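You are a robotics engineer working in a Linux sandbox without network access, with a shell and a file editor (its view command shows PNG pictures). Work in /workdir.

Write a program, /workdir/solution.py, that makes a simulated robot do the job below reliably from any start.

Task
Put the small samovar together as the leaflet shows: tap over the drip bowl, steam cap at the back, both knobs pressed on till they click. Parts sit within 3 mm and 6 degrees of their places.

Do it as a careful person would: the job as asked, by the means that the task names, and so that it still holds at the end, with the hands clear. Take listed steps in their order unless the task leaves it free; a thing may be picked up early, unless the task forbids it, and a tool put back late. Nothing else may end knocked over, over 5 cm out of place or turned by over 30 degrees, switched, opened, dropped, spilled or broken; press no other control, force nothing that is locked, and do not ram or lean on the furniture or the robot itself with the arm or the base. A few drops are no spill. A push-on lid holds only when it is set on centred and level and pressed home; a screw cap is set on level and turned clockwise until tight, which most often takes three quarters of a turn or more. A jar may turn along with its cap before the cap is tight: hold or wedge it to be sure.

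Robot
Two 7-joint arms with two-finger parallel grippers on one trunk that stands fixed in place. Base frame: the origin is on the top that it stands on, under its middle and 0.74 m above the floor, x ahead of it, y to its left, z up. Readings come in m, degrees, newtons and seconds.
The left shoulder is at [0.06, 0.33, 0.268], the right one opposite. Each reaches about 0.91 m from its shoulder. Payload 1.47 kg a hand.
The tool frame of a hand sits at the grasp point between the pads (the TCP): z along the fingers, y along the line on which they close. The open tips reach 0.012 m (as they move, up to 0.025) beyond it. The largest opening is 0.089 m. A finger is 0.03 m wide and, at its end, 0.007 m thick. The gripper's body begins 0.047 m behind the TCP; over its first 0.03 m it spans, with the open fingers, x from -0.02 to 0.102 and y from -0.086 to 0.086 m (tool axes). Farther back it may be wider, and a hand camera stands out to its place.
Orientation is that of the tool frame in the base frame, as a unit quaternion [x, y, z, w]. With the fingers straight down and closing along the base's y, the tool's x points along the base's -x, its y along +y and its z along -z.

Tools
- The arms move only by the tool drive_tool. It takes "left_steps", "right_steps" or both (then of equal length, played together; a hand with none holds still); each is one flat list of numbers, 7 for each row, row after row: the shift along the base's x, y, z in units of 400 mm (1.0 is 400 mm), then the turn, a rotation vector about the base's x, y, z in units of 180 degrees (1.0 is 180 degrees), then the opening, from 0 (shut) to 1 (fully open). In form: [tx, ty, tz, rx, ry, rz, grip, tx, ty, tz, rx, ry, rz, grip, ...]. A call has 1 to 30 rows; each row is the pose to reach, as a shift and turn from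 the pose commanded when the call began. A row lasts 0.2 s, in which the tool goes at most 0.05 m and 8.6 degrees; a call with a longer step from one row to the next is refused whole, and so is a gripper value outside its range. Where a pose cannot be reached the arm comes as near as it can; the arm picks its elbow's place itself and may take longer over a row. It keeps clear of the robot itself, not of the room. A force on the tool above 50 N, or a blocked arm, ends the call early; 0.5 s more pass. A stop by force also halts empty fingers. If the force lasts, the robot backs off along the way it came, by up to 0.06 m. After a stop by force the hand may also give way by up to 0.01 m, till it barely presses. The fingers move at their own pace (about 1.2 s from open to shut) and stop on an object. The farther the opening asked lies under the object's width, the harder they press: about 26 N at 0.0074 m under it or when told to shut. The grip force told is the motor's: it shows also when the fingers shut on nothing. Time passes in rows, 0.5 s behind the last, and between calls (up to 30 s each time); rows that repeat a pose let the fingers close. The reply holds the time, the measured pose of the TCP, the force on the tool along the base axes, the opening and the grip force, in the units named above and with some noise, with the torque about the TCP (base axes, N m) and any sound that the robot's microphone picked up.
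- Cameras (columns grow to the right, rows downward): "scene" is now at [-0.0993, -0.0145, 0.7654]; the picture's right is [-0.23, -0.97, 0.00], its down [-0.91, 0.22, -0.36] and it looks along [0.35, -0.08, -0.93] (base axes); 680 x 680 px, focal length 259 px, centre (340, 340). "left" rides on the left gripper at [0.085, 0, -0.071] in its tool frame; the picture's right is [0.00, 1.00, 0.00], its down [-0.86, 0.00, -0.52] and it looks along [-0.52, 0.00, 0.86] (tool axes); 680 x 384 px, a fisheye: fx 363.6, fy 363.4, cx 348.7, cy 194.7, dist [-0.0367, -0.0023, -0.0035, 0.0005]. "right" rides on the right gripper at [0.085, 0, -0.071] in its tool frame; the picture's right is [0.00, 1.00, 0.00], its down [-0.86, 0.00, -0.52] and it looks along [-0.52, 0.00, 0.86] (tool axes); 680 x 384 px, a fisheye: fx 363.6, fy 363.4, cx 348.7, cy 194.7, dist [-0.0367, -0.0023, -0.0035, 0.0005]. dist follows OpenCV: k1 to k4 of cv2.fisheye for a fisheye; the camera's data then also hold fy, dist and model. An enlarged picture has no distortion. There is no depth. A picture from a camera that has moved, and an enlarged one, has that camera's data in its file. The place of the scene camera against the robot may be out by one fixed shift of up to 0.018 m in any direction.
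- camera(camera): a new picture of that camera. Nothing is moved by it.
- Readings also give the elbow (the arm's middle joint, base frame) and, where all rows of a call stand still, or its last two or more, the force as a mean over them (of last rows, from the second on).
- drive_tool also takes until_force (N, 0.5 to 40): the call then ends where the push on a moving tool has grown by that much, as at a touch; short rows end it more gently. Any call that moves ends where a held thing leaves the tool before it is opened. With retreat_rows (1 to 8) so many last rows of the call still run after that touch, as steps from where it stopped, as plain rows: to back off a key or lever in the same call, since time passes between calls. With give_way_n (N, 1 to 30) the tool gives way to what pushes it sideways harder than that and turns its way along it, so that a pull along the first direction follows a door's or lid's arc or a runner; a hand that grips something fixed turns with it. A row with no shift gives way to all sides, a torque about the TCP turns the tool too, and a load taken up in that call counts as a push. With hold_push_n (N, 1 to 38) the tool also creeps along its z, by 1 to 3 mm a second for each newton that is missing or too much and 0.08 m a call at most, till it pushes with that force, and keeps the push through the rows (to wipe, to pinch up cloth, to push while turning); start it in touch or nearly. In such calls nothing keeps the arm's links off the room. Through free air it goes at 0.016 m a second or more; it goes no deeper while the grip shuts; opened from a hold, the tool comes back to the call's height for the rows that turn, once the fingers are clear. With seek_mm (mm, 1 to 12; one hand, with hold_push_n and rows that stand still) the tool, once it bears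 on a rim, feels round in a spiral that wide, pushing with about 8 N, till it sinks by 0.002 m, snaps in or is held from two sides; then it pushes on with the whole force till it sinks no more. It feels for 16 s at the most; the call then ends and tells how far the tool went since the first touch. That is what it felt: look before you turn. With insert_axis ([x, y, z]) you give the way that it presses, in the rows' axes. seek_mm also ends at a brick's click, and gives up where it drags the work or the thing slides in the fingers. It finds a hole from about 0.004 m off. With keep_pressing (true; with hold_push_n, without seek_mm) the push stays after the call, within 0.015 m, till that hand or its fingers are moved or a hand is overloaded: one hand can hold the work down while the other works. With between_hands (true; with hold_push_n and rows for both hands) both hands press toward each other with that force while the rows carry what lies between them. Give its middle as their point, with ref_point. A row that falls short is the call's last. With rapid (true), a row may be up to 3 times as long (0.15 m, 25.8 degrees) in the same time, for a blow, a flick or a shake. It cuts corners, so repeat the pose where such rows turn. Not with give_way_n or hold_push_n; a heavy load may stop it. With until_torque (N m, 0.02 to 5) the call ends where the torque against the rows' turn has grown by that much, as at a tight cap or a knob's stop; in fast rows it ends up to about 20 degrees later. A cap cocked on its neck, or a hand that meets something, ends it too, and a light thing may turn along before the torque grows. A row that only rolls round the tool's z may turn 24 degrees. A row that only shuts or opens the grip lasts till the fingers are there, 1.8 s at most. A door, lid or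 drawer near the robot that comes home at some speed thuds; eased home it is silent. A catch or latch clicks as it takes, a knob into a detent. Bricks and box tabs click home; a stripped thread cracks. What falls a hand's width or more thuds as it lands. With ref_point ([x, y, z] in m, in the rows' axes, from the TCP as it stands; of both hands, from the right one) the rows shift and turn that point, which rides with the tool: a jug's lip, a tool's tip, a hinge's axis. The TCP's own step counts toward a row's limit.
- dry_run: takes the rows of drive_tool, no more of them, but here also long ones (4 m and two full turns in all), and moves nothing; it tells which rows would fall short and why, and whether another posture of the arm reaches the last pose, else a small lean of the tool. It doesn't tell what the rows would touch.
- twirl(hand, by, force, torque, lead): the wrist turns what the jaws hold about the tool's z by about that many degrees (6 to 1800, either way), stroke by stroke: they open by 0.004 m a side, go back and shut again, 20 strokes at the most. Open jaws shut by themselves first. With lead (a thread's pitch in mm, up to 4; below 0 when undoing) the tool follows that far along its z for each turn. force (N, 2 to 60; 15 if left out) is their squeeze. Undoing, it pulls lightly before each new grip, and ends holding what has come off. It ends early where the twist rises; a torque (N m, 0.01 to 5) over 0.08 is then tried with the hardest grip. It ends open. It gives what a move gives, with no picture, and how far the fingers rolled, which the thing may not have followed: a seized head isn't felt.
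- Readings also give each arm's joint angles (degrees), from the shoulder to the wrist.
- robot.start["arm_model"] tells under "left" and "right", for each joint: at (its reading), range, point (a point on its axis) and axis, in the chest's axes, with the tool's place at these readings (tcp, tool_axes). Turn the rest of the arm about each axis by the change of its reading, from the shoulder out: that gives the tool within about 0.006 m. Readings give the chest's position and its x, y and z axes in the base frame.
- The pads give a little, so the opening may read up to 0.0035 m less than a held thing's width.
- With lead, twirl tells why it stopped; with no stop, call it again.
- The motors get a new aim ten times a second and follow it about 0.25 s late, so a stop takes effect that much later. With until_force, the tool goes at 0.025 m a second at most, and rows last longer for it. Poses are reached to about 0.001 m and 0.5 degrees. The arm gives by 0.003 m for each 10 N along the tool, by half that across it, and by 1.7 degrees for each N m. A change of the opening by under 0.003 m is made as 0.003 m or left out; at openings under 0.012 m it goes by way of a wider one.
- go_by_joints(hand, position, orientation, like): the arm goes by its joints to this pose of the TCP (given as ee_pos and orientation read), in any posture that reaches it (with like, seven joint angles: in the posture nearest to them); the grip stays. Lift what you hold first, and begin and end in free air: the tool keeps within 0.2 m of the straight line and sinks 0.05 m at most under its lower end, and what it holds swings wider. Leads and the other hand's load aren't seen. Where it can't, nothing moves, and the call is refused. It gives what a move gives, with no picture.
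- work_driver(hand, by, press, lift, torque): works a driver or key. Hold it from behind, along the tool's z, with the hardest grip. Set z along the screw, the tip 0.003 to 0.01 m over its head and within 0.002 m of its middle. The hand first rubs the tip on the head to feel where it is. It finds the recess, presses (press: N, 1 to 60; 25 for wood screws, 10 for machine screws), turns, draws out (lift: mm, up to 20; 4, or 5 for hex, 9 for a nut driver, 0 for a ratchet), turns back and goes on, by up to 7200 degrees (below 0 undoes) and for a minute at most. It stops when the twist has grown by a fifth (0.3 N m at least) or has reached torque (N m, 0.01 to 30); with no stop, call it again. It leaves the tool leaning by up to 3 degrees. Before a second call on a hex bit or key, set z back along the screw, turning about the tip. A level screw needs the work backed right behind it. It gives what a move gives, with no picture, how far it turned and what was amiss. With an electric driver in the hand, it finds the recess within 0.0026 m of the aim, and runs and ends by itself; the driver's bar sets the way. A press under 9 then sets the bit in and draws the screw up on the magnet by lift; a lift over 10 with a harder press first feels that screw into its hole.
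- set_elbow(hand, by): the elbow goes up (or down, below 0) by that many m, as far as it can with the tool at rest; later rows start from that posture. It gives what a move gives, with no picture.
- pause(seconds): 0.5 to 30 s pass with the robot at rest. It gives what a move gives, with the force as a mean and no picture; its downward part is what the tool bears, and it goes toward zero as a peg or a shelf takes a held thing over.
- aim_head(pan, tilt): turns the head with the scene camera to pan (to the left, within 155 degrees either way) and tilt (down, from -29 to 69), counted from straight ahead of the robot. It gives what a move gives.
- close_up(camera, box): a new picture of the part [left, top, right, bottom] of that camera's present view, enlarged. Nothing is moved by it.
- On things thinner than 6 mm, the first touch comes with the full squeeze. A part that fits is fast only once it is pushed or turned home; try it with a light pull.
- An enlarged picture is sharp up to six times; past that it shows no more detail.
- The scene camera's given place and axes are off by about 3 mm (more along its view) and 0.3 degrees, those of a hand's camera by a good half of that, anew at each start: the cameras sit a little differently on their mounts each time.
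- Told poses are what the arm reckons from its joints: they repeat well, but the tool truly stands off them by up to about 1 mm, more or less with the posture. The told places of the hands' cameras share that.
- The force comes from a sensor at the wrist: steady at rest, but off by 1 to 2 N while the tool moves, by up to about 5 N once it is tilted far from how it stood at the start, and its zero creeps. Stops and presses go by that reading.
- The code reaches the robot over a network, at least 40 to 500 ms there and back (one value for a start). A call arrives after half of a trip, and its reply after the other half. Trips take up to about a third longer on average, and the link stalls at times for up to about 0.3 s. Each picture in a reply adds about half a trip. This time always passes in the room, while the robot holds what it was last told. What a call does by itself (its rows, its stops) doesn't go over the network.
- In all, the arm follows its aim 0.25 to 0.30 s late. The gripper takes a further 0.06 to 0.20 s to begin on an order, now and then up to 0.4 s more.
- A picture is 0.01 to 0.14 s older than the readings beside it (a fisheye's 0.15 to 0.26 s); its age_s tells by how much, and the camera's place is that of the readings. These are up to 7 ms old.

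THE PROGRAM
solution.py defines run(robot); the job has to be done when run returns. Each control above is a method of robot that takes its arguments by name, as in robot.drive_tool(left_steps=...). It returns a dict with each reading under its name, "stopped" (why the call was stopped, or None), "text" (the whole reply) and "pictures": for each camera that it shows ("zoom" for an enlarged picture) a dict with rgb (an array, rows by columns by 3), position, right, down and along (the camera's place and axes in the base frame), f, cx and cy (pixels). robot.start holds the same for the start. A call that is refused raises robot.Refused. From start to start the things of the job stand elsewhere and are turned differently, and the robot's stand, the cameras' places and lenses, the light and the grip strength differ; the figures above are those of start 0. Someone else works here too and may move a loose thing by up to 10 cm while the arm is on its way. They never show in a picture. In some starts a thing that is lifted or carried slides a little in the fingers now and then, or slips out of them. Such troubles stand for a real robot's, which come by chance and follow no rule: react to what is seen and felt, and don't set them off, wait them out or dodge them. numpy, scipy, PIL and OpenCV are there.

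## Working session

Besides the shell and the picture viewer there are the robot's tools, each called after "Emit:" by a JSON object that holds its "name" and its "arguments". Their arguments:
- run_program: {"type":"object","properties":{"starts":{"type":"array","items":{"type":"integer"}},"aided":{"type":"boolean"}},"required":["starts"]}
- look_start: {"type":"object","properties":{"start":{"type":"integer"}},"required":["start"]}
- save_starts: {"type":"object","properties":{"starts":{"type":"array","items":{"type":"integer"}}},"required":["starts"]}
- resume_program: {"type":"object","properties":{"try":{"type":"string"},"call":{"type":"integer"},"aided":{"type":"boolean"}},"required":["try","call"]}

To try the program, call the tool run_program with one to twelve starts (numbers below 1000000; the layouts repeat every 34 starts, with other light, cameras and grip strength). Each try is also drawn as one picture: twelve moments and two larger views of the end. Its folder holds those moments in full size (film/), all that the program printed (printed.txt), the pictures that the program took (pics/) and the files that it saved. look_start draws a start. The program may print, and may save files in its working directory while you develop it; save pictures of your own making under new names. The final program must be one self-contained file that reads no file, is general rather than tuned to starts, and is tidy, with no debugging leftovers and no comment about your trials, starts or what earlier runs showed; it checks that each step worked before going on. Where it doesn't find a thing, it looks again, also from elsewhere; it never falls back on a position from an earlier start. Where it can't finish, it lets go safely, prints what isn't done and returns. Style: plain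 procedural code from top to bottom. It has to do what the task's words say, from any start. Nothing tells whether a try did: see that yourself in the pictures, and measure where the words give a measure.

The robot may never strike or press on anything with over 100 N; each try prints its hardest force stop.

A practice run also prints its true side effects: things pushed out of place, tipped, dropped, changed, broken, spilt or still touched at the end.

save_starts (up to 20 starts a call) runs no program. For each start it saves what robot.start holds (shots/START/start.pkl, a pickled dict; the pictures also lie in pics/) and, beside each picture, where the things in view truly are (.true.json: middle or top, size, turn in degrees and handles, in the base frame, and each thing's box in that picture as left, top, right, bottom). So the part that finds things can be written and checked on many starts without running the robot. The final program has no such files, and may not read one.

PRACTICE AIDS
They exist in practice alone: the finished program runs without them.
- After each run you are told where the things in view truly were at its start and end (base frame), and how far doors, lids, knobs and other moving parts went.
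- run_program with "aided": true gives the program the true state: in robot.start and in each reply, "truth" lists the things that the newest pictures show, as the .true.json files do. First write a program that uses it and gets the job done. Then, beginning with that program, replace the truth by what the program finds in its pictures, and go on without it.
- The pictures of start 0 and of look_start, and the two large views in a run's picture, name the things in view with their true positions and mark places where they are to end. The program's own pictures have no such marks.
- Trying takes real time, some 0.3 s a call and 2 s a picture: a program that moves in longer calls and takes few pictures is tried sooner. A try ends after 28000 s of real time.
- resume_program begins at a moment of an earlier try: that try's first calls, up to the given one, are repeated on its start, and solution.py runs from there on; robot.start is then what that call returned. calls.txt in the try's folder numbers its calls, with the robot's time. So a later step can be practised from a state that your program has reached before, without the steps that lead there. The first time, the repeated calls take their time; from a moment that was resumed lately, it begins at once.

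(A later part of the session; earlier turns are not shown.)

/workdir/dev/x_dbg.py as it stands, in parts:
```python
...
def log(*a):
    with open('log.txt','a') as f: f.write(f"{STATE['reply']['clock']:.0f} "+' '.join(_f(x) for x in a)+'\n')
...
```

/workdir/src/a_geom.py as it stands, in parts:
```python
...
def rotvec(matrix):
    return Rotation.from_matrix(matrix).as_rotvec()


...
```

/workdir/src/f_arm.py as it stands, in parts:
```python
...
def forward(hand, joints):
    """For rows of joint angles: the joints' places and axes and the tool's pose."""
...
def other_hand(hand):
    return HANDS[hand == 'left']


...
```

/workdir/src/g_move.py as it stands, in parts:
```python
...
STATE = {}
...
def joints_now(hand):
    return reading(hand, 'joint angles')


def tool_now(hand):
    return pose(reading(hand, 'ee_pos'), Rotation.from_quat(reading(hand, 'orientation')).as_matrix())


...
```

```bash
cd /workdir; cat src/j_scene.py src/k_work.py
```

```text
# ---------------------------------------------------------------- knowing where things are

# The leaflet's order: each part, what it sits on, where (mm) and how deep it goes in (mm).
STEPS = [
    ('grate', 'foot', (0, 0, 36.5), 24),
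    ('bowl', 'foot', (0, -BOWL_AT, 7.6), 4),
    ('tank', 'foot', (0, 0, 49), 19),
    ('plug', 'tank', (0, -TAP, 33.6), 21),
    ('cover', 'tank', (0, 0, 105.8), 55),
    ('cap', 'cover', (0, STUD, 10.7), 10.5),
    ('knob', 'cover', (STUD, 0, 10.5), 9.7),
    ('knob', 'cover', (-STUD, 0, 10.5), 9.7),
    ('crown', 'cover', (0, 0, 28.3), 26),
    ('damper', 'tank', (0, 0, 152), 8),
]
BY_SIZE = ('foot', 'tank', 'cover', 'crown', 'bowl', 'grate', 'damper', 'plug', 'cap', 'knob', 'knob')
TABLE, SURE = np.array([0.3, 0, 0]), 0.56
AWAY = pose([0, 0, -1])


def survey():
    """Looks the table over and lists what is on it. A part that isn't found is marked lost."""
    for hand in ('right', 'left', 'right'):
        if not STATE[hand].get('parked'):
            STATE[hand]['parked'] = park(hand)
    views = survey_views('right') + survey_views('left')
    things = [find_flat(['leaflet'], views, [])]
    for kind in BY_SIZE:
        p, sure = identify(kind, views, things, TABLE, 0.85)
        log('survey', kind, sure, p)  #dbg
        things.append({'kind': kind, 'pose': p if sure > SURE else AWAY, 'placed': False,
                       'at seat': False, 'set down': 0})
    for _ in range(2):
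        things.append(find_flat(['tank board', 'parts board'], views, things))
    STATE['things'] = things


def lost(thing):
    return thing['pose'][2, 3] < -0.5


def move_with(thing, new):
    """Gives a thing a new pose; the parts that sit on it go along."""
    move, thing['pose'] = new @ inv(thing['pose']), new
    for part in STATE['things']:
        if part.get('placed') and part['parent'] is thing:
            move_with(part, move @ part['pose'])


def riders(thing):
    return [part for part in STATE['things'] if part.get('placed') and thing['kind'] == 'foot']


def search(thing, near=None):
    """Finds a part that isn't where it was: round there first, then all over the table."""
    kind, others = thing['kind'], others_than(thing, *riders(thing))
    near = middle_of(thing) if near is None else near
    for attempt in range(0 if near[2] > -0.5 else 1, 3):
        if attempt == 0:
            middle, reach = near * [1, 1, 0], 0.2
            views = watch(round_about(middle + 0.09 * UP, 0.08), 0.33, solids(tall(others)), count=3)
        else:
            middle, reach = TABLE, 0.85
            hands = [hand for hand in HANDS if STATE[hand]['held']] or HANDS
            views = sum((survey_views(hand, 30 * attempt - 45) for hand in hands), [])
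        p, sure = identify(kind, views, others, middle, reach, on=riders(thing))
        log('search', kind, attempt, sure, p)  #dbg
        if sure > SURE:
            return move_with(thing, p)
    raise Trouble(f"the {kind} is nowhere to be seen")


def refine(thing, views, shift, tilt, spin):
    """Fits a thing that is near its pose to the views. Returns the pose and the edges' share."""
    shape, p = SHAPES[thing['kind']], thing['pose']
    move, found = fit([(shape, p)], views, 2.5 * shift, free_ways(thing['kind'], p, shift, tilt, spin),
                      solids(tall(others_than(thing))), rounds=4)
    return move @ p, found


def close_views(thing):
    shape, middle = SHAPES[thing['kind']], middle_of(thing)
    points = carry(thing['pose'], shape['skin'][RNG.choice(len(shape['skin']), 60)])
    return watch(points - points.mean(0) + middle, max(0.18, 0.09 + 1.4 * shape['radius']),
                 solids(tall(others_than(thing))), round_about(middle, 0.9 * shape['radius'] + 0.018))


def inspect(thing):
    """Measures a loose part from close by; looks for it if it isn't there."""
    kind = thing['kind']
    for _ in range(3):
        if not lost(thing):
            views, shape = close_views(thing), SHAPES[kind]
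            p, sure = identify(kind, views, others_than(thing, *riders(thing)), middle_of(thing) * [1, 1, 0],
                               0.02 + shape['radius'] / 3, True, riders(thing))
            if sure > SURE:
                move_with(thing, p)
                p, found = refine(thing, views, MM, 0.2 if kind == 'foot' else 2, 2)
                log('inspect', kind, len(views), sure, found, p); show(views, [(shape, p)], 'inspect ' + kind)  #dbg
                if found > 0.5:
                    return move_with(thing, p)
            log('inspect failed', kind, len(views), sure); show(views, [(shape, p)], 'miss ' + kind)  #dbg
        search(thing)
    raise Trouble(f"the {kind} can't be made out")


def gone(view):
    """The loose things that a wide view should show but doesn't."""
    missing = []
    for thing in STATE['things']:
        if thing['kind'] in BY_SIZE and not thing['placed'] and not lost(thing) and 'in hand' not in thing:
            shape, free = SHAPES[thing['kind']], free_map(view, solids(tall(others_than(thing))))
            points = carry(thing['pose'], shape['skin'][::7])[None]
            weight, own = look_up(view, free, points, [OTHER])
            if weight.mean() > 0.4 and own.sum() < 0.35 * weight.sum():
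                missing.append(thing)
    return missing


def seat_error(thing):
    """How far a part is from its seat: across, in height, in tilt and in turn."""
    off = inv(seat_pose(thing)) @ thing['pose']
    turn = wrap(heading(off), KEYED[thing['kind']]) if thing['kind'] in KEYED else 0
    return norm(off[:2, 3]), off[2, 3], angle(off[:3, 2], UP), abs(turn)


def check_seat(thing):
    """Measures a part that was set in, and what it sits on. Tells whether it is in its place."""
    parent, views = thing['parent'], close_views(thing)
    p, found = refine(parent, views, 0.5 * MM, 0.2, 0.7)
    log('parent', parent['kind'], found, (p - parent['pose'])[:3, 3] * 1000)  #dbg
    if found > 0.5:
        thing['pose'] = p @ inv(parent['pose']) @ thing['pose']
        move_with(parent, p)
    p, found = refine(thing, views, 1.2 * MM, 2, 2)
    if found < 0.62:
        seat = thing['pose']
        for _ in range(24):
            thing['pose'] = seat @ pose(RNG.uniform([-4, -4, 0], [4, 4, 14]) * MM, rot(RNG.normal(0, 0.15, 3)))
            other, better = refine(thing, views, 2 * MM, 6, 6)
            p, found = (other, better) if better > found + 0.05 else (p, found)
        thing['pose'] = seat
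    show(views, [(SHAPES[thing['kind']], p)] + solids([parent]), 'seat ' + thing['kind'])  #dbg
    if found < 0.45:
        thing['at seat'] = False
        raise Trouble(f"the {thing['kind']} isn't at its seat")
    thing['pose'] = p
    across, height, tilt, turn = seat_error(thing)
    log('seat', thing['kind'], found, across * 1000, height * 1000, tilt, turn)  #dbg
    return across < 2.8 * MM and height < 2.8 * MM and tilt < 5.5 and turn < (2 if thing['kind'] == 'tank' else 4.5)
# ---------------------------------------------------------------- handling the parts

def holding(hand):
    """Whether the hand still has its part; if not, the part is taken to lie under the hand."""
    me = STATE[hand]
    if me['held'] and reading(hand, 'width') < min(me['held']['width'] - 4.5 * MM, 2 * MM + me['held']['width'] / 2):
        thing = me['held']
        thing['pose'] = resting(SHAPES[thing['kind']], tool_now(hand)[:3, 3] * [1, 1, 0], np.eye(3)[None])[0]
        let_go(hand)
    return me['held'] is not None


def let_go(hand):
    thing, STATE[hand]['held'] = STATE[hand]['held'], None
    del thing['in hand']
    set_gap(hand, thing['width'] + SLACK)


def back_off(hand, far=HOVER):
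    now = STATE[hand]['aim']
    line(hand, shifted(now, far * (UP if STATE[hand]['held'] else back_way(now))), 0.012)


def hover(hand, joints, goal):
    """Takes the tool through free air to the posture planned for goal, and on to goal."""
    room = room_for(hand)
    moved, good = solve_joints(hand, joints[None], goal)
    if not good[0] or not go_by(hand, moved[0], room):
        raise Trouble(f'the {hand} arm finds no way')


def look_round(hand):
    """Makes sure that nothing has been moved while the arm was on its way."""
    missing = gone(snap(hand))
    if missing:
        back_off(hand, 0.1)
        for thing in missing:
            search(thing)
        raise Trouble(f"the {missing[0]['kind']} has been moved")


def pick(thing, plan):
    hand, shape, grasp = plan['hand'], SHAPES[thing['kind']], plan['grasp']
    tool = thing['pose'] @ grasp
    hover(hand, plan['joints'][0], shifted(tool, HOVER * back_way(tool)))
    set_gap(hand, plan['width'] + SLACK + 4 * MM)
    look_round(hand)
    view = snap(hand, round_about(middle_of(thing), shape['radius'] + 5 * MM))
    move, found = fit([(shape, thing['pose'])], [view], 3 * MM, [MM, MM, 0.2 * MM, 0.2, 0.2, 0.5],
                      solids(tall(others_than(thing))))
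    log('before grasp', found, (spot(move, middle_of(thing)) - middle_of(thing)) * 1000)  #dbg
    show([view], [(shape, move @ thing['pose'])], 'pick ' + thing['kind'])  #dbg
    if found < 0.45:
        raise Trouble(f"the {thing['kind']} isn't where it was")
    thing['pose'], tool = move @ thing['pose'], move @ tool
    STATE[hand]['grip'] = (plan['width'] + SLACK) / OPEN
    settle(hand, shifted(tool, 0.022 * back_way(tool)))
    if line(hand, tool, 3 * MM, 1, until_force=6):
        raise Trouble(f"the fingers met something beside the {thing['kind']}")
    log('at grasp', (inv(tool) @ tool_now(hand))[:3, 3] * 1000, turn_between(tool, tool_now(hand)))  #dbg
    set_gap(hand, 0)
    log('gripped', reading(hand, 'width') * 1000, plan['width'] * 1000, reading(hand, 'force'))  #dbg
    STATE[hand]['held'] = thing
    thing.update({'in hand': inv(grasp), 'as taken': inv(grasp), 'width': plan['width']})
    if not -4.5 * MM < reading(hand, 'width') - plan['width'] < 2.5 * MM:
        let_go(hand)
        raise Trouble(f"the {thing['kind']} wasn't gripped right")
    up = shifted(tool, (0.012 + thing['at seat'] * thing['depth']) * UP)
    thing['at seat'] = False
    drive(hand, [*between(tool, up, 4 * MM), *between(up, shifted(up, 0.03 * back_way(up)), 0.01)])
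    if not holding(hand):
        raise Trouble(f"the {thing['kind']} slipped out")


def look_at_held(hand, also=np.zeros((0, 3))):
    """Measures how the part sits in the fingers, from a view that also shows some other points."""
    thing, tool = STATE[hand]['held'], tool_now(hand)
    shape, p = SHAPES[thing['kind']], tool @ thing['as taken']
    view = snap(hand, np.vstack([round_about(spot(p, shape['middle']), shape['radius'] + 6 * MM), also]))
    ways = np.zeros((6, 6))
    ways[:3, :3] = tool[:3, :3].T * [[0.8 * MM], [0.3 * MM], [0.7 * MM]]
    ways[3:, 3:] = [0.7 * tool[:3, 0], 2.5 * tool[:3, 1], 1.5 * (thing['kind'] in KEYED) * p[:3, 2]]
    pads, hides = spot(tool, [0, 0, tip_reach(thing['width']) - 6 * MM]), solids(tall(others_than(thing)))
    move, found = fit([(shape, p)], [view], 3 * MM, ways, hides, pads, 4)
    if found < 0.75:
        for slide, turn in grid(np.arange(-4, 13, 4) * MM, np.arange(-36, 37, 12)):
            slip = pose(pads - slide * UP, about(tool[:3, 1], turn)) @ pose(-pads)
            more, better = fit([(shape, slip @ p)], [view], 4 * MM, 2 * ways, hides, pads, 4, 6)
            move, found = (more @ slip, better) if better > found + 0.04 else (move, found)
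    if norm(spot(move, pads) - pads) > 1.5 * MM or turn_between(move, np.eye(4)) > 3:
        thing['as taken'] = inv(tool) @ move @ p
        more, found = fit([(shape, move @ p)], [view], 2 * MM, ways, hides, pads, 3)
        move = more @ move
    log('held', found, (spot(move, pads) - pads) @ tool[:3, :3] * 1000, np.degrees(rotvec(move[:3, :3])) @ tool[:3, :3])  #dbg
    thing['pose'], thing['in hand'] = move @ p, inv(tool) @ move @ p
    if found < 0.4:
        show([view], [(shape, move @ p)], 'held ' + thing['kind'])  #dbg
        raise Trouble(f"the {thing['kind']} can't be made out in the fingers")
    return view


def set_down(thing, plan):
    hand, goal = plan['hand'], plan['end'] @ inv(plan['grasp'])
    hover(hand, plan['joints'][1], shifted(plan['end'], 0.03 * UP))
    look_round(hand)
    view = look_at_held(hand)
    show([view], solids([thing]), 'down ' + thing['kind'])  #dbg
    end = goal @ inv(thing['in hand'])
    settle(hand, shifted(end, 0.01 * UP))
    why = line(hand, end, 1.5 * MM, 1, until_force=4 + 5 * (thing['kind'] == 'tank'))
    log('set down', why and why[:18], (tool_now(hand) - end)[:3, 3] * 1000)  #dbg
    thing['pose'] = tool_now(hand) @ thing['in hand']
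    thing['set down'] += 1
    let_go(hand)
    back_off(hand)


def line_up(thing, plan):
    """Brings the held part over its seat by sight. Returns its pose at the seat as seen from here."""
    hand, parent = plan['hand'], thing['parent']
    planned = goal = plan['end'] @ inv(plan['grasp'])
    for attempt, gap in enumerate((0.014, 0.006, 0.006)):
        tool = goal @ pose((thing['depth'] + gap) * UP) @ inv(thing['in hand'])
        settle(hand, tool)
        view = look_at_held(hand, round_about(goal[:3, 3], SHAPES[thing['kind']]['radius'] + 0.015))
        seen = goal @ inv(planned) @ parent['pose']
        move, found = fit([(SHAPES[parent['kind']], seen)], [view], 2.5 * MM,
                          [0.7 * MM, 0.7 * MM, 0.2 * MM, 0.1, 0.1, 0.3],
                          solids(tall(others_than(parent))), goal[:3, 3])
        log('target', found, (spot(move, goal[:3, 3]) - goal[:3, 3]) * 1000)  #dbg
        show([view], solids([thing]) + [(SHAPES[parent['kind']], move @ seen)], 'over ' + thing['kind'])  #dbg
        if found < 0.4:
            raise Trouble(f"the {parent['kind']} isn't where it was")
        goal = move @ goal
        off = inv(goal) @ tool @ thing['in hand']
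        if attempt and norm(off[:2, 3]) < 1.5 * MM and angle(off[:3, 2], UP) < 2:
            break
    return goal


def steady(tank, plan):
    """Takes hold of the tank's flue, so that the tank can't rock."""
    hand, tool = plan['hand'], plan['tool']
    hover(hand, plan['joints'], shifted(tool, HOVER * back_way(tool)))
    set_gap(hand, plan['width'] + SLACK + 4 * MM)
    view = snap(hand, round_about(middle_of(tank), SHAPES['tank']['radius']))
    move, found = fit(solids([tank]), [view], 3 * MM, [MM, MM, 0.2 * MM, 0.1, 0.1, 0.5],
                      solids(tall(others_than(tank))))
    log('steady', found, (spot(move, middle_of(tank)) - middle_of(tank)) * 1000); show([view], [(SHAPES['tank'], move @ tank['pose'])], 'steady')  #dbg
    if found < 0.45:
        raise Trouble("the tank isn't where it was")
    tool = move @ tool
    settle(hand, shifted(tool, 0.022 * back_way(tool)))
    if line(hand, tool, 3 * MM, 1, until_force=5):
        raise Trouble('the fingers met something beside the flue')
    set_gap(hand, 0)
    log('flue', reading(hand, 'width') * 1000, reading(hand, 'force'))  #dbg
    STATE['steadying'] = hand
    stand_by(hand)


def unsteady():
    """Lets go of the flue, once the other arm is out of the way."""
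    hand = STATE.pop('steadying', None)
    if hand:
        park(other_hand(hand))
        STATE['active'] = hand
        set_gap(hand, GRIPS['tank'][0][1] * MM + SLACK + 4 * MM)
        back_off(hand)


def push_home(hand, thing, zero, floor, most):
    """Pushes down in steps till a knob snaps on, or the tool stands fast at the floor height.

    zero is the force in free air. The side force is kept small and toward the samovar's axis,
    so that the part doesn't cock and the tank doesn't rock. Tells whether there was a snap.
    """
    me, snapped, lean = STATE[hand], False, outward(thing) * (0 if thing['kind'] == 'plug' else 0.15)
    for _ in range(40):
        force, before = reading(hand, 'force') - zero, tool_now(hand)[2, 3]
        side = np.clip(force * [1, 1, 0] - max(0, force[2] - 6) * lean, -4, 4)
        why = drive(hand, [shifted(me['aim'], (0.3 * side - 2 * UP) * MM)] * 3)
        force, now = reading(hand, 'force') - zero, tool_now(hand)[2, 3]
        snapped = 'snap' in str(STATE['reply'].get('heard'))
        fast = thing['kind'] != 'knob' and now < floor + 1.5 * MM and before - now < 0.4 * MM and force[2] > 9
        log('  push', (now - floor) * 1000, force)  #dbg
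        if why or snapped or fast or force[2] > most or now < floor - 4 * MM:
            break
    line(hand, tool_now(hand), 4 * MM, 1)
    return snapped


def insert(thing, plan):
    """Sets the held part in, with a firm push if it has entered its seat but sits tight."""
    hand, depth, kind = plan['hand'], thing['depth'], thing['kind']
    if plan.get('steady'):
        steady(thing['parent'], plan['steady'])
    hover(hand, plan['joints'][1], shifted(plan['end'], (depth + 0.025) * UP))
    look_round(hand)
    goal = line_up(thing, plan)

    def tool_at(height, aside=np.zeros(3)):
        return shifted(goal @ pose(height * UP) @ inv(thing['in hand']), aside)

    def height():
        return (inv(goal) @ tool_now(hand) @ thing['in hand'])[2, 3]

    across = unit(plan['end'][:3, 1] * [1, 1, 0]) * 1.6 * MM
    for a, b in ((0, 0), (0, 1), (0, -1), (1, 0), (-1, 0), (0, 2), (0, -2)):
        aside = a * across + b * np.cross(across, UP)
        settle(hand, tool_at(depth + 3 * MM, aside))
        zero = reading(hand, 'force')
        line(hand, tool_at(-5 * MM, aside), 1.5 * MM, until_force=5 + 2 * (kind == 'tank'))
        log('inserted', a, b, (inv(goal) @ tool_now(hand) @ thing['in hand'])[:3, 3] * 1000, reading(hand, 'force') - zero)  #dbg
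        if not holding(hand) or height() < depth - 1.2 * MM:
            break
        line(hand, tool_at(depth + 3 * MM, aside), 2 * MM)
        look_at_held(hand)
    for attempt in range(3):
        if not holding(hand) or height() > depth - 1.2 * MM:
            raise Trouble(f"the {kind} didn't go in")
        if height() > 1.5 * MM or (attempt == 0 and kind in ('plug', 'cap', 'knob')):
            thing['snapped'] = push_home(hand, thing, zero, tool_at(0)[2, 3], 24 if kind == 'knob' else 36)
        view = look_at_held(hand)
        show([view], solids([thing]), 'in ' + kind)  #dbg
        log('height', height() * 1000)  #dbg
        if height() < 2.2 * MM or kind == 'knob':
            break
    if height() > (0.6 * depth if kind == 'knob' else 3 * MM):
        raise Trouble(f"the {kind} doesn't go all the way in")
    thing['pose'], thing['at seat'] = plan['end'] @ inv(plan['grasp']) @ pose(max(0, height()) * UP), True
    let_go(hand)
    back_off(hand)


def press(knob):
    """Presses a knob that sits on its stud with the shut fingers. Tells whether it snapped on."""
    hand, room = STATE['active'], room_of(others_than(knob))
    top = spot(knob['pose'], [0, 0, 0.025])
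    tools = pose(top + tip_reach(0) * UP, about(UP, np.arange(0, 360, 15)) @ DOWN)
    costs = tightness(hand_gaps(tools, 0, room, UP, (-6 * MM, 0))) + reach_cost(hand, tools)
    costs += turn_between(tools, tool_now(hand)) / 200
    set_gap(hand, 0)
    if not go_to(hand, shifted(tools, 0.03 * UP)[np.argsort(costs)[:np.isfinite(costs).sum()]], 4):
        raise Trouble('the knob is out of reach for pressing')
    tool = tools[np.argmin(turn_between(tools, tool_now(hand)))]
    settle(hand, shifted(tool, 5 * MM * UP))
    snapped = push_home(hand, knob, reading(hand, 'force'), tool[2, 3] - 4 * MM, 38)
    back_off(hand)
    set_gap(hand, OPEN)
    return snapped


def install(thing):
    """Takes one part to its seat, as often as it needs. Tells whether it sits there."""
    kind = thing['kind']
    for _ in range(10):
        try:
            if thing['at seat']:
                for _ in range(2 * (kind == 'knob')):
                    thing['snapped'] = thing['snapped'] or press(thing)
                if check_seat(thing) and (kind != 'knob' or thing['snapped']):
                    thing['placed'] = True
                    return True
                log('TROUBLE not seated')  #dbg
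            elif 'in hand' not in thing:
                inspect(thing)
            plan = choose_plan(thing)
            if not plan:
                raise Trouble(f"there is no way to take the {kind}")
            log('plan', thing['kind'], plan['hand'], plan['cost'], plan['aim']['seat'], angle((thing['pose'] @ plan['grasp'])[:3, 2], -UP), angle(plan['end'][:3, 2], -UP), plan['end'][:3, 3], plan.get('steady') and plan['steady']['cost'])  #dbg
            if 'in hand' not in thing:
                pick(thing, plan)
            if plan['aim']['seat']:
                insert(thing, plan)
            else:
                set_down(thing, plan)
        except Trouble as trouble:
            print(trouble)
            log('TROUBLE', trouble)  #dbg
            if STATE['active']:
                holding(STATE['active'])
                back_off(STATE['active'])
        unsteady()
    return False


def run(robot):
    begin(robot)
    survey()
    for number, (kind, base, seat, depth) in enumerate(STEPS):
        parent = next(t for t in STATE['things'] if t['kind'] == base)
        thing = next(t for t in STATE['things'] if t['kind'] == kind and not t['placed'])
        thing.update(parent=parent, seat=np.array(seat) * MM, depth=depth * MM)
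        if number == 0:
            inspect(parent)
        if not install(thing):
            print('not done:', ', '.join(step[0] for step in STEPS[number:]))
            break
    if STATE['active']:
        park(STATE['active'])
```

```bash
cd /workdir; for s in 0 5 10; do echo == $s; grep -n -B8 -m1 "REFUSED" runs/022_start$s/log.txt | cut -c1-250;  grep -n -A8 -m1 "REFUSED" runs/022_start$s/log.txt | cut -c1-250; done; ls runs/022_start0; tail -20 runs/022_start0/calls.txt | cut -c1-300
```

```text
== 0
6-63 survey grate 0.84 [0.1496 0.1403 0.0050 t18.5 y0.0]
7-63 survey damper 0.76 [0.1668 -0.5163 0.0086 t2.1 y-0.6]
8-63 survey plug 0.68 [0.3525 -0.6170 0.0018 t5.8 y-132.7]
9-63 survey cap 0.65 [0.2276 -0.5801 0.0102 t40.7 y0.3]
10-63 survey knob 0.78 [0.2228 -0.3295 0.0248 t179.2 y-163.7]
11-63 survey knob 0.76 [0.2810 -0.4174 0.0166 t82.4 y-6.3]
12-108 inspect foot 2 0.90 0.90 [0.2147 -0.1207 -0.0014 t0.2 y105.6]
13-108 path left 4 [9.00 -87 61 171 61 92 -43]
14:113   REFUSED left it found no way there; nothing moved
14:113   REFUSED left it found no way there; nothing moved
15-113   REFUSED left it found no way there; nothing moved
16-113   REFUSED left it found no way there; nothing moved
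17-113   REFUSED left it found no way there; nothing moved
18-113   REFUSED left it found no way there; nothing moved
19-113   REFUSED left it found no way there; nothing moved
20-116   REFUSED left it found no way there; nothing moved
21-116   REFUSED left it found no way there; nothing moved
22-116   REFUSED left it found no way there; nothing moved
== 5
26-169 seat grate 0.88 1.29 0.97 0.46 0
27-183 inspect bowl 2 0.89 0.88 [0.1763 0.4706 0.0097 t0.1 y0.0]
28-183 plan bowl left 2.30 True 0.11 0.47 [0.31 0.05 0.05] None
29-183 path left 4 [29 -37 -58 160 138 -50 141]
30-199 before grasp 0.92 [0.53 -0.15 -0.21]
31-204 at grasp [0.09 0.37 0.39] 0.12
32-206 gripped 55.10 55.60 [0.00 -0.10 0.10]
33-208 path left 4 [52 -3.00 -4.00 148 -0.00 34 129]
34:210   REFUSED left it found no way there; nothing moved
34:210   REFUSED left it found no way there; nothing moved
35-210 path left 4 [52 -3.00 -4.00 148 -0.00 34 129]
36-210   REFUSED left it found no way there; nothing moved
37-210 path left 4 [52 -3.00 -4.00 148 -0.00 34 129]
38-212   REFUSED left it found no way there; nothing moved
39-212 TROUBLE the left arm finds no way
40-214 plan bowl left 0.48 True 0.09 0.47 [0.31 0.05 0.05] None
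41-214 path left 3 [50 -3.00 -2.00 148 -0.00 34 -6.00]
42-214   REFUSED left it found no way there; nothing moved
== 10
7-61 survey damper 0.79 [0.1590 -0.1988 0.0084 t32.7 y-2.4]
8-61 survey plug 0.71 [0.2125 -0.2899 0.0097 t1.0 y38.5]
9-61 survey cap 0.78 [0.1444 -0.2659 0.0170 t128.7 y27.9]
10-61 survey knob 0.71 [0.2529 -0.1665 0.0249 t120.2 y24.2]
11-61 survey knob 0.72 [0.2910 -0.2116 0.0129 t61.9 y1.0]
12-102 inspect foot 2 0.90 0.91 [0.2328 0.1579 -0.0014 t0.1 y-27.4]
13-114 inspect grate 2 0.89 0.87 [0.1747 0.3474 0.0086 t0.3 y0.0]
14-114 plan grate left 4.57 False 0.32 0.00 [0.33 -0.00 0.05] None
15:126   REFUSED left it found no way there; nothing moved
15:126   REFUSED left it found no way there; nothing moved
16-126   REFUSED left it found no way there; nothing moved
17-126   REFUSED left it found no way there; nothing moved
18-126 TROUBLE the left arm finds no way
19-135 inspect grate 2 0.89 0.87 [0.1747 0.3474 0.0090 t0.1 y-0.0]
20-135 plan grate left 4.91 False 0.13 0.00 [0.33 -0.10 0.06] None
21-135   REFUSED left it found no way there; nothing moved
22-135   REFUSED left it found no way there; nothing moved
23-135   REFUSED left it found no way there; nothing moved
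calls.txt
film
film.png
log.txt
pics
printed.txt
solution.py
v001_inspect_foot.jpg
v002_inspect_foot.jpg
v003_inspect_grate.jpg
v004_inspect_grate.jpg
v005_pick_grate.jpg
v006_over_grate.jpg
v007_over_grate.jpg
v008_in_grate.jpg
v009_seat_grate.jpg
v010_seat_grate.jpg
v011_inspect_bowl.jpg
v012_inspect_bowl.jpg
v013_pick_bowl.jpg
v014_over_bowl.jpg
v015_over_bowl.jpg
v016_in_bowl.jpg
v017_seat_bowl.jpg
v018_seat_bowl.jpg
v019_inspect_tank.jpg
v020_inspect_tank.jpg
v021_pick_tank.jpg
v022_over_tank.jpg
v023_over_tank.jpg
v024_in_tank.jpg
v025_seat_tank.jpg
v026_seat_tank.jpg
v027_inspect_plug.jpg
v028_inspect_plug.jpg
v029_pick_plug.jpg
230 371.5 s drive_tool
231 373.7 s go_by_joints
232 376.2 s go_by_joints
233 377.8 s go_by_joints
234 380.5 s go_by_joints
235 383.5 s drive_tool
236 386.2 s drive_tool
237 388.8 s drive_tool
238 391.0 s drive_tool
239 393.5 s drive_tool
240 396.0 s drive_tool
241 398.3 s drive_tool
242 400.7 s drive_tool
243 403.2 s drive_tool
244 405.7 s drive_tool
245 407.3 s go_by_joints
246 409.6 s go_by_joints
247 412.2 s go_by_joints
248 414.8 s go_by_joints
249 416.5 s drive_tool
```

```bash
cd /workdir; cat dev/x_peek.py; cat dev/x_dbg.py; sed -n 200,216p runs/022_start5/calls.txt; sed -n 120,130p runs/022_start10/calls.txt
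```

```text
def run(robot):
    r=robot.start; p0=np.array(r['right_ee_pos']); print(list(r.keys()))
    for k in range(24):
        r=robot.drive_tool(right_steps=[0,0,-0.0015/.4,0,0,0,0]*3)
        print(k,((r['right_ee_pos']-p0)*1000).round(1),r['right_force'],[l for l in r['text'].split('\n') if 'heard' in l])
        if 'heard' in r['text']: print({k:v for k,v in r.items() if 'snap' in str(v) and k!='text'})
        if r['right_force'][2]>36: break
    robot.drive_tool(right_steps=[0,0,0.05,0,0,0,0,0,0,0.15,0,0,0,0])
import time,pickle
_T0=time.time(); _N=[0]
def _f(x):
    if isinstance(x,np.ndarray) and x.shape==(4,4): return f"[{x[0,3]:.4f} {x[1,3]:.4f} {x[2,3]:.4f} t{angle(x[:3,2],UP):.1f} y{heading(x):.1f}]"
    if isinstance(x,np.ndarray): return '['+' '.join(f'{v:.2f}' if abs(v)<20 else f'{v:.0f}' for v in x.ravel())+']'
    if isinstance(x,(float,np.floating)): return f'{x:.2f}'
    return str(x)
def log(*a):
    with open('log.txt','a') as f: f.write(f"{STATE['reply']['clock']:.0f} "+' '.join(_f(x) for x in a)+'\n')
def show(views,things,name):
    for view in views:
        scale=480/max(view['rgb'].shape[:2])
        im=(255*(view['rgb'][:,:,::-1]/255.)**.75).astype(np.uint8); im=cv2.resize(im,None,fx=scale,fy=scale,interpolation=cv2.INTER_AREA)
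        eye=view['camera'][:3,3]
        for k,(s,p) in enumerate(things):
            P=carry(p,outline(s,spot(inv(p),eye))[0]); P=P[~hidden(P,eye,view['hides']+things[:k]+things[k+1:])]
            for u in (project(view,P)+0.5)*scale-0.5:
                x,y=int(round(u[0])),int(round(u[1]))
                if 0<=x<im.shape[1] and 0<=y<im.shape[0]: im[y,x:x+2]=(0,255,0) if k==0 else (255,80,0)
        _N[0]+=1; cv2.putText(im,f"{_N[0]} {name} {STATE['reply']['clock']:.0f}",(3,14),0,0.5,(255,0,255),1); cv2.imwrite(f"v{_N[0]:03d}_{name.replace(' ','_')}.jpg",im)
120 200.6 s go_by_joints
121 201.4 s drive_tool
122 201.5 s close_up
123 203.1 s go_by_joints
124 205.1 s go_by_joints
125 205.9 s drive_tool
126 205.9 s close_up
127 212.3 s drive_tool
128 215.0 s go_by_joints
129 216.3 s go_by_joints
130 217.0 s drive_tool
```

```bash
cd /workdir; for s in 0 1 2 3 4 5 6 8 9 10 11 12; do echo == $s; grep -v "survey\|  push\|target\|held\|before grasp\|at grasp" runs/022_start$s/log.txt | cut -c1-130 | awk '{k=$2 $3; if ($2=="REFUSED") {n++; next} if (n) {print "   x" n " REFUSED"; n=0} print}' | awk 'NR<=46' | grep -B2 "REFUSED" | head -14; done
```

```text
== 0
108 inspect foot 2 0.90 0.90 [0.2147 -0.1207 -0.0014 t0.2 y105.6]
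108 path left 4 [9.00 -87 61 171 61 92 -43]
   x9 REFUSED
--
184 seat grate 0.90 0.40 0.09 0.30 0
191 path right 3 [12.00 43 70 121 -63 37 -60]
   x3 REFUSED
--
311 inserted 0 0 [-0.49 -0.46 -2.07] [-0.50 1.60 6.40]
311 height -1.96
   x3 REFUSED
--
366 gripped 26.40 26.80 [0.30 -0.70 0.00]
372 path left 4 [29 57 97 106 -82 126 -36]
== 1
264 height -2.18
268 path left 4 [66 38 1.00 53 -1.00 89 7.00]
   x6 REFUSED
--
327 gripped 26.40 26.80 [-0.20 0.00 0.10]
336 path left 4 [68 11.00 13.00 113 -59 50 -80]
   x1 REFUSED
344 path left 3 [68 11.00 13.00 113 -59 50 -80]
   x1 REFUSED
346 path left 4 [68 11.00 13.00 113 -59 50 -80]
   x1 REFUSED
--
head pan, tilt: [-18.6, 60.0]
348 plan plug right 3.10 True 0.19 0.26 [0.36 -0.17 0.14] 2.71
== 2
chest axes: [[1.0, 0.0, 0.0], [0.0, 1.0, 0.0], [0.0, 0.0, 1.0]]
head pan, tilt: [-14.2, 59.4]
   x4 REFUSED
== 3
195 parent foot 0.71 [0.50 0.38 0.65]
195 seat grate 0.89 0.88 0.14 0.26 0
   x9 REFUSED
--
495 path left 4 [61 32 11.00 79 -6.00 70 -18.00]
502 path left 4 [48 36 29 76 -18.00 72 -132]
   x1 REFUSED
504 path left 4 [48 36 29 76 -18.00 72 -132]
   x1 REFUSED
506 path left 4 [48 36 29 76 -18.00 72 -132]
   x1 REFUSED
== 4
4 path left 4 [-83 -27 2.00 121 1.00 86 -1.00]
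   x3 REFUSED
--
181 path left 3 [-64 -28 -12.00 121 -5.00 86 6.00]
194 path right 4 [76 29 1.00 100 -1.00 51 152]
   x3 REFUSED
202 TROUBLE the right arm finds no way
   x9 REFUSED
== 5
206 gripped 55.10 55.60 [0.00 -0.10 0.10]
208 path left 4 [52 -3.00 -4.00 148 -0.00 34 129]
   x1 REFUSED
210 path left 4 [52 -3.00 -4.00 148 -0.00 34 129]
   x1 REFUSED
210 path left 4 [52 -3.00 -4.00 148 -0.00 34 129]
   x1 REFUSED
--
214 plan bowl left 0.48 True 0.09 0.47 [0.31 0.05 0.05] None
214 path left 3 [50 -3.00 -2.00 148 -0.00 34 -6.00]
   x1 REFUSED
214 path left 4 [50 -3.00 -2.00 148 -0.00 34 -6.00]
   x1 REFUSED
214 path left 4 [50 -3.00 -2.00 148 -0.00 34 -6.00]
== 6
217 inspect bowl 2 0.85 0.80 [0.2039 0.1954 0.0078 t25.8 y0.7]
217 plan bowl right 1.23 True 11.89 14.90 [0.44 -0.26 0.05] None
   x3 REFUSED
--
238 plan bowl right 1.19 True 11.95 14.90 [0.44 -0.26 0.05] None
238 path right 4 [80 19.00 -0.00 118 -17.00 38 106]
   x1 REFUSED
242 path right 4 [80 19.00 -0.00 118 -17.00 38 106]
   x1 REFUSED
242 path right 4 [80 19.00 -0.00 118 -17.00 38 106]
   x1 REFUSED
--
260 plan bowl right 1.17 True 12.24 14.90 [0.44 -0.26 0.05] None
260 path right 4 [78 19.00 1.00 119 -18.00 37 108]
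== 8
4 path left 3 [-83 -27 2.00 121 1.00 86 -1.00]
   x3 REFUSED
--
172 parent foot 0.69 [-0.14 0.26 0.42]
172 seat grate 0.90 0.13 0.02 0.54 0
   x3 REFUSED
--
183 path left 5 [-55 -29 -18.00 121 -9.00 87 9.00]
197 path right 4 [55 33 26 100 1.00 51 139]
   x1 REFUSED
204 path right 4 [55 33 26 100 1.00 51 139]
   x2 REFUSED
207 TROUBLE the right arm finds no way
   x6 REFUSED
== 9
   x3 REFUSED
--
200 seat grate 0.86 1.25 0.68 0.18 0
215 path left 4 [-21 -91 54 176 54 94 72]
   x3 REFUSED
--
232 path left 4 [-78 -27 -1.00 121 -0.00 86 1.00]
246 path right 3 [74 33 1.00 95 0.00 52 -31]
   x1 REFUSED
252 path right 4 [74 33 1.00 95 0.00 52 -31]
   x2 REFUSED
257 TROUBLE the right arm finds no way
   x9 REFUSED
271 path left 4 [-24 -97 55 176 56 99 -51]
== 10
114 inspect grate 2 0.89 0.87 [0.1747 0.3474 0.0086 t0.3 y0.0]
114 plan grate left 4.57 False 0.32 0.00 [0.33 -0.00 0.05] None
   x3 REFUSED
--
135 inspect grate 2 0.89 0.87 [0.1747 0.3474 0.0090 t0.1 y-0.0]
135 plan grate left 4.91 False 0.13 0.00 [0.33 -0.10 0.06] None
   x3 REFUSED
135 TROUBLE the left arm finds no way
   x3 REFUSED
149 inspect grate 2 0.89 0.87 [0.1748 0.3475 0.0091 t0.1 y-0.0]
149 plan grate left 4.47 False 0.09 0.00 [0.33 -0.00 0.05] None
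   x3 REFUSED
149 TROUBLE the left arm finds no way
   x3 REFUSED
== 11
127 path left 4 [65 -30 -46 161 149 -45 1.00]
144 gripped 14.80 14.80 [0.00 -0.10 0.10]
   x3 REFUSED
148 TROUBLE the left arm finds no way
150 plan grate left 0.55 True 0.19 0.14 [0.29 0.13 0.08] None
   x3 REFUSED
152 TROUBLE the left arm finds no way
154 plan grate left 0.54 True 0.19 0.14 [0.29 0.13 0.08] None
   x3 REFUSED
154 TROUBLE the left arm finds no way
156 plan grate left 0.56 True 0.19 0.14 [0.29 0.13 0.08] None
   x3 REFUSED
158 TROUBLE the left arm finds no way
161 plan grate left 0.52 True 0.19 0.14 [0.29 0.13 0.08] None
== 12
343 steady 0.89 [0.53 -1.59 -0.05]
349 flue 39.90 [-0.40 -0.60 0.20]
   x3 REFUSED
--
365 steady 0.89 [0.56 -1.77 -0.07]
370 flue 39.90 [0.30 0.10 0.30]
   x3 REFUSED
--
386 steady 0.90 [0.53 -1.66 0.02]
392 flue 39.90 [-0.40 0.00 0.50]
   x3 REFUSED
```

```bash
cd /workdir; cat build.py; cat > dev/x_probe.py <<'EOF'
class Done(Exception): pass
_cnt=[0]
def _go(hand,joints,like=True):
    goal = forward(hand, joints[None])[2][0]
    try:
        STATE['reply'] = STATE['robot'].go_by_joints(hand=hand, position=goal[:3, 3].tolist(), orientation=Rotation.from_matrix(goal[:3, :3]).as_quat().tolist(), **(dict(like=joints.tolist()) if like else {}))
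        STATE[hand]['aim']=goal
        return True
    except STATE['robot'].Refused as e:
        return False
def travel(hand, path):
    for a, b in zip(path, path[1:]):
        for joints in np.linspace(a, b, int(np.abs(b - a).max() / 45) + 2)[1:]:
            now=joints_now(hand)
            if _go(hand,joints):
                log('ok',hand,now,joints,(joints_now(hand)-joints).round(1))
                continue
            goal = forward(hand, joints[None])[2][0]; t=tool_now(hand)
            log('NO',hand,now,joints,t,goal,'other',joints_now(other_hand(hand)), tool_now(other_hand(hand)))
            steps=[*((goal[:3,3]-t[:3,3])/.4),*(rotvec(goal[:3,:3]@t[:3,:3].T)/np.pi),STATE[hand]['grip']]
            log('dry',STATE['robot'].dry_run(**{hand+'_steps':[float(x) for x in steps]})['text'][:400].replace('\n',' | '))
            pos=0; f=0.5
            for k in range(8):
                g=min(1,pos+f); q=now+(joints-now)*g
                ok=_go(hand,q)
                log('   frac',pos,g,ok,q,forward(hand,q[None])[2][0],(joints_now(hand)-q).round(1) if ok else '')
                if ok: pos=g
                else: f/=2
                if pos==1: break
            _cnt[0]+=1
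            if _cnt[0]>=3: raise Done
            if pos<1: return False
    return True
_run=run
def run(robot):
    try: _run(robot)
    except Done: pass
EOF
python build.py dev/x_dbg.py dev/x_probe.py
```

```text
import glob,sys,re
def source(): return '\n\n'.join(open(f).read().rstrip('\n')+'\n' for f in sorted(glob.glob('/workdir/src/*.py')))
if __name__=='__main__':
    s=source()
    if len(sys.argv)==1: s=''.join(l for l in s.splitlines(True) if not l.rstrip().endswith('#dbg'))
    for extra in sys.argv[1:]: s+='\n\n'+open(extra).read()
    compile(s,'solution.py','exec'); open('/workdir/solution.py','w').write(s)
```

Emit:
{"name": "run_program", "arguments": {"starts": [4,10,11,0]}}

```text
start 4: the program ran to its end; ended at 104 s after 86 calls; force stops 0; side effects: none; picture: runs/023_start4/film.png
truly, at the start (base frame, m): samovar foot middle [0.263, -0.208, 0.03], turned 19.0 degrees; samovar tank middle [0.366, 0.188, 0.089], turned 131.0 degrees; drip bowl middle [0.196, 0.234, 0.024], turned -117.0 degrees; fire grate middle [0.155, -0.008, 0.026], turned 174.0 degrees; tap plug middle [0.381, -0.388, 0.027], turned 23.0 degrees; samovar cover middle [0.344, -0.481, 0.024], turned -170.0 degrees; steam cap middle [0.148, -0.669, 0.009], turned 2.0 degrees; samovar crown middle [0.102, -0.47, 0.027], turned 12.0 degrees; flue damper middle [0.094, -0.626, 0.024], turned 177.0 degrees; cover knob middle [0.229, -0.459, 0.018], turned 94.0 degrees; cover knob middle [0.211, -0.55, 0.018], turned -47.0 degrees; samovar leaflet middle [0.529, -0.227, 0.133], turned -89.0 degrees; samovar tank board middle [0.241, 0.11, 0.011], turned -90.0 degrees; samovar parts board middle [0.26, -0.525, 0.015], turned -90.0 degrees
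truly, at the end (base frame, m): samovar foot middle [0.263, -0.208, 0.03], turned 19.0 degrees; samovar tank middle [0.366, 0.188, 0.089], turned 131.0 degrees; drip bowl middle [0.196, 0.234, 0.024], turned -117.0 degrees; fire grate middle [0.155, -0.008, 0.026], turned 174.0 degrees; tap plug middle [0.381, -0.388, 0.027], turned 23.0 degrees; samovar cover middle [0.344, -0.481, 0.024], turned -170.0 degrees; steam cap middle [0.148, -0.669, 0.009], turned 2.0 degrees; samovar crown middle [0.102, -0.47, 0.027], turned 12.0 degrees; flue damper middle [0.094, -0.626, 0.024], turned 177.0 degrees; cover knob middle [0.229, -0.459, 0.018], turned 94.0 degrees; cover knob middle [0.211, -0.55, 0.018], turned -47.0 degrees; samovar leaflet middle [0.529, -0.227, 0.133], turned -89.0 degrees; samovar tank board middle [0.241, 0.11, 0.011], turned -90.0 degrees; samovar parts board middle [0.26, -0.525, 0.015], turned -90.0 degrees

start 10: the program ran to its end; ended at 129 s after 102 calls; force stops 0; side effects: none; picture: runs/023_start10/film.png
truly, at the start (base frame, m): samovar foot middle [0.219, 0.132, 0.03], turned -27.0 degrees; samovar tank middle [0.461, 0.48, 0.089], turned 33.0 degrees; drip bowl middle [0.272, 0.442, 0.024], turned 9.0 degrees; fire grate middle [0.175, 0.347, 0.026], turned -170.0 degrees; tap plug middle [0.211, -0.29, 0.036], turned -143.0 degrees; samovar cover middle [0.459, -0.191, 0.024], turned 98.0 degrees; steam cap middle [0.133, -0.268, 0.009], turned -11.0 degrees; samovar crown middle [0.193, -0.055, 0.029], turned -66.0 degrees; flue damper middle [0.147, -0.199, 0.025], turned 104.0 degrees; cover knob middle [0.256, -0.178, 0.019], turned -58.0 degrees; cover knob middle [0.297, -0.202, 0.019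], turned 63.0 degrees; samovar parts board middle [0.31, -0.175, 0.015], turned -90.0 degrees; samovar leaflet middle [0.578, 0.135, 0.133], turned -90.0 degrees
truly, at the end (base frame, m): samovar foot middle [0.219, 0.132, 0.03], turned -27.0 degrees; samovar tank middle [0.461, 0.48, 0.089], turned 33.0 degrees; drip bowl middle [0.272, 0.442, 0.024], turned 9.0 degrees; fire grate middle [0.175, 0.347, 0.026], turned -170.0 degrees; tap plug middle [0.211, -0.29, 0.036], turned -143.0 degrees; samovar cover middle [0.459, -0.191, 0.024], turned 98.0 degrees; steam cap middle [0.133, -0.268, 0.009], turned -11.0 degrees; samovar crown middle [0.193, -0.055, 0.029], turned -66.0 degrees; flue damper middle [0.147, -0.199, 0.025], turned 104.0 degrees; cover knob middle [0.256, -0.178, 0.019], turned -58.0 degrees; cover knob middle [0.297, -0.202, 0.019], turned 63.0 degrees; samovar tank board middle [0.313, 0.454, 0.011], turned -90.0 degrees; samovar leaflet middle [0.578, 0.135, 0.133], turned -90.0 degrees

start 11: the program ran to its end; ended at 948 s after 616 calls; force stops 0; side effects: none; picture: runs/023_start11/film.png
truly, at the start (base frame, m): samovar foot middle [0.268, 0.117, 0.03], turned -66.0 degrees; samovar tank middle [0.445, 0.51, 0.089], turned -117.0 degrees; drip bowl middle [0.258, 0.482, 0.024], turned 169.0 degrees; fire grate middle [0.224, 0.326, 0.026], turned 142.0 degrees; tap plug middle [0.486, -0.33, 0.027], turned 60.0 degrees; samovar cover middle [0.421, -0.172, 0.024], turned 13.0 degrees; steam cap middle [0.221, -0.376, 0.009], turned 178.0 degrees; samovar crown middle [0.216, -0.136, 0.029], turned 6.0 degrees; flue damper middle [0.374, -0.322, 0.029], turned -165.0 degrees; cover knob middle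 [0.31, -0.167, 0.019], turned 120.0 degrees; cover knob middle [0.255, -0.268, 0.019], turned -153.0 degrees; samovar leaflet middle [0.608, 0.045, 0.133], turned -90.0 degrees; samovar parts board middle [0.33, -0.235, 0.015], turned -93.0 degrees; samovar tank board middle [0.352, 0.436, 0.011], turned -88.0 degrees
truly, at the end (base frame, m): samovar foot middle [0.268, 0.117, 0.03], turned -66.0 degrees; samovar tank middle [0.274, 0.119, 0.128], turned -66.0 degrees; drip bowl middle [0.207, 0.089, 0.022], turned 118.0 degrees; tap plug middle [0.219, 0.094, 0.109], turned -64.0 degrees; samovar cover middle [0.296, 0.129, 0.168], turned -65.0 degrees; steam cap middle [0.336, 0.147, 0.177], turned -112.0 degrees; samovar crown middle [0.216, -0.136, 0.029], turned 6.0 degrees; flue damper middle [0.374, -0.322, 0.029], turned -165.0 degrees; cover knob middle [0.315, 0.09, 0.178], turned 153.0 degrees; cover knob middle [0.257, -0.27, 0.019], turned -75.0 degrees; samovar parts board middle [0.33, -0.235, 0.015], turned -93.0 degrees
the cap has been moved

start 0: the program ran to its end; ended at 126 s after 88 calls; force stops 0; side effects: none; picture: runs/023_start0/film.png
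truly, at the start (base frame, m): samovar foot middle [0.243, -0.113, 0.03], turned 106.0 degrees; samovar tank middle [0.416, 0.191, 0.089], turned 27.0 degrees; drip bowl middle [0.156, 0.25, 0.024], turned 16.0 degrees; fire grate middle [0.144, 0.141, 0.024], turned -143.0 degrees; tap plug middle [0.352, -0.614, 0.027], turned 50.0 degrees; samovar cover middle [0.396, -0.395, 0.024], turned 18.0 degrees; steam cap middle [0.227, -0.571, 0.021], turned 135.0 degrees; samovar crown middle [0.202, -0.415, 0.029], turned -90.0 degrees; flue damper middle [0.166, -0.515, 0.029], turned 17.0 degrees; cover knob middle [0.222, -0.329, 0.013], turned 33.0 degrees; cover knob middle [0.269, -0.411, 0.019], turned 154.0 degrees; samovar leaflet middle [0.581, -0.151, 0.133], turned -89.0 degrees; samovar tank board middle [0.303, 0.145, 0.011], turned -91.0 degrees
truly, at the end (base frame, m): samovar foot middle [0.243, -0.113, 0.03], turned 106.0 degrees; samovar tank middle [0.416, 0.191, 0.089], turned 27.0 degrees; drip bowl middle [0.156, 0.25, 0.024], turned 16.0 degrees; fire grate middle [0.144, 0.141, 0.024], turned -143.0 degrees; tap plug middle [0.352, -0.614, 0.027], turned 50.0 degrees; samovar cover middle [0.396, -0.395, 0.024], turned 18.0 degrees; steam cap middle [0.227, -0.571, 0.021], turned 135.0 degrees; samovar crown middle [0.202, -0.415, 0.029], turned -90.0 degrees; flue damper middle [0.166, -0.515, 0.029], turned 17.0 degrees; cover knob middle [0.222, -0.329, 0.013], turned 33.0 degrees; cover knob middle [0.269, -0.411, 0.019], turned 154.0 degrees; samovar tank board middle [0.303, 0.145, 0.011], turned -91.0 degrees; samovar parts board middle [0.31, -0.475, 0.015], turned -90.0 degrees
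```

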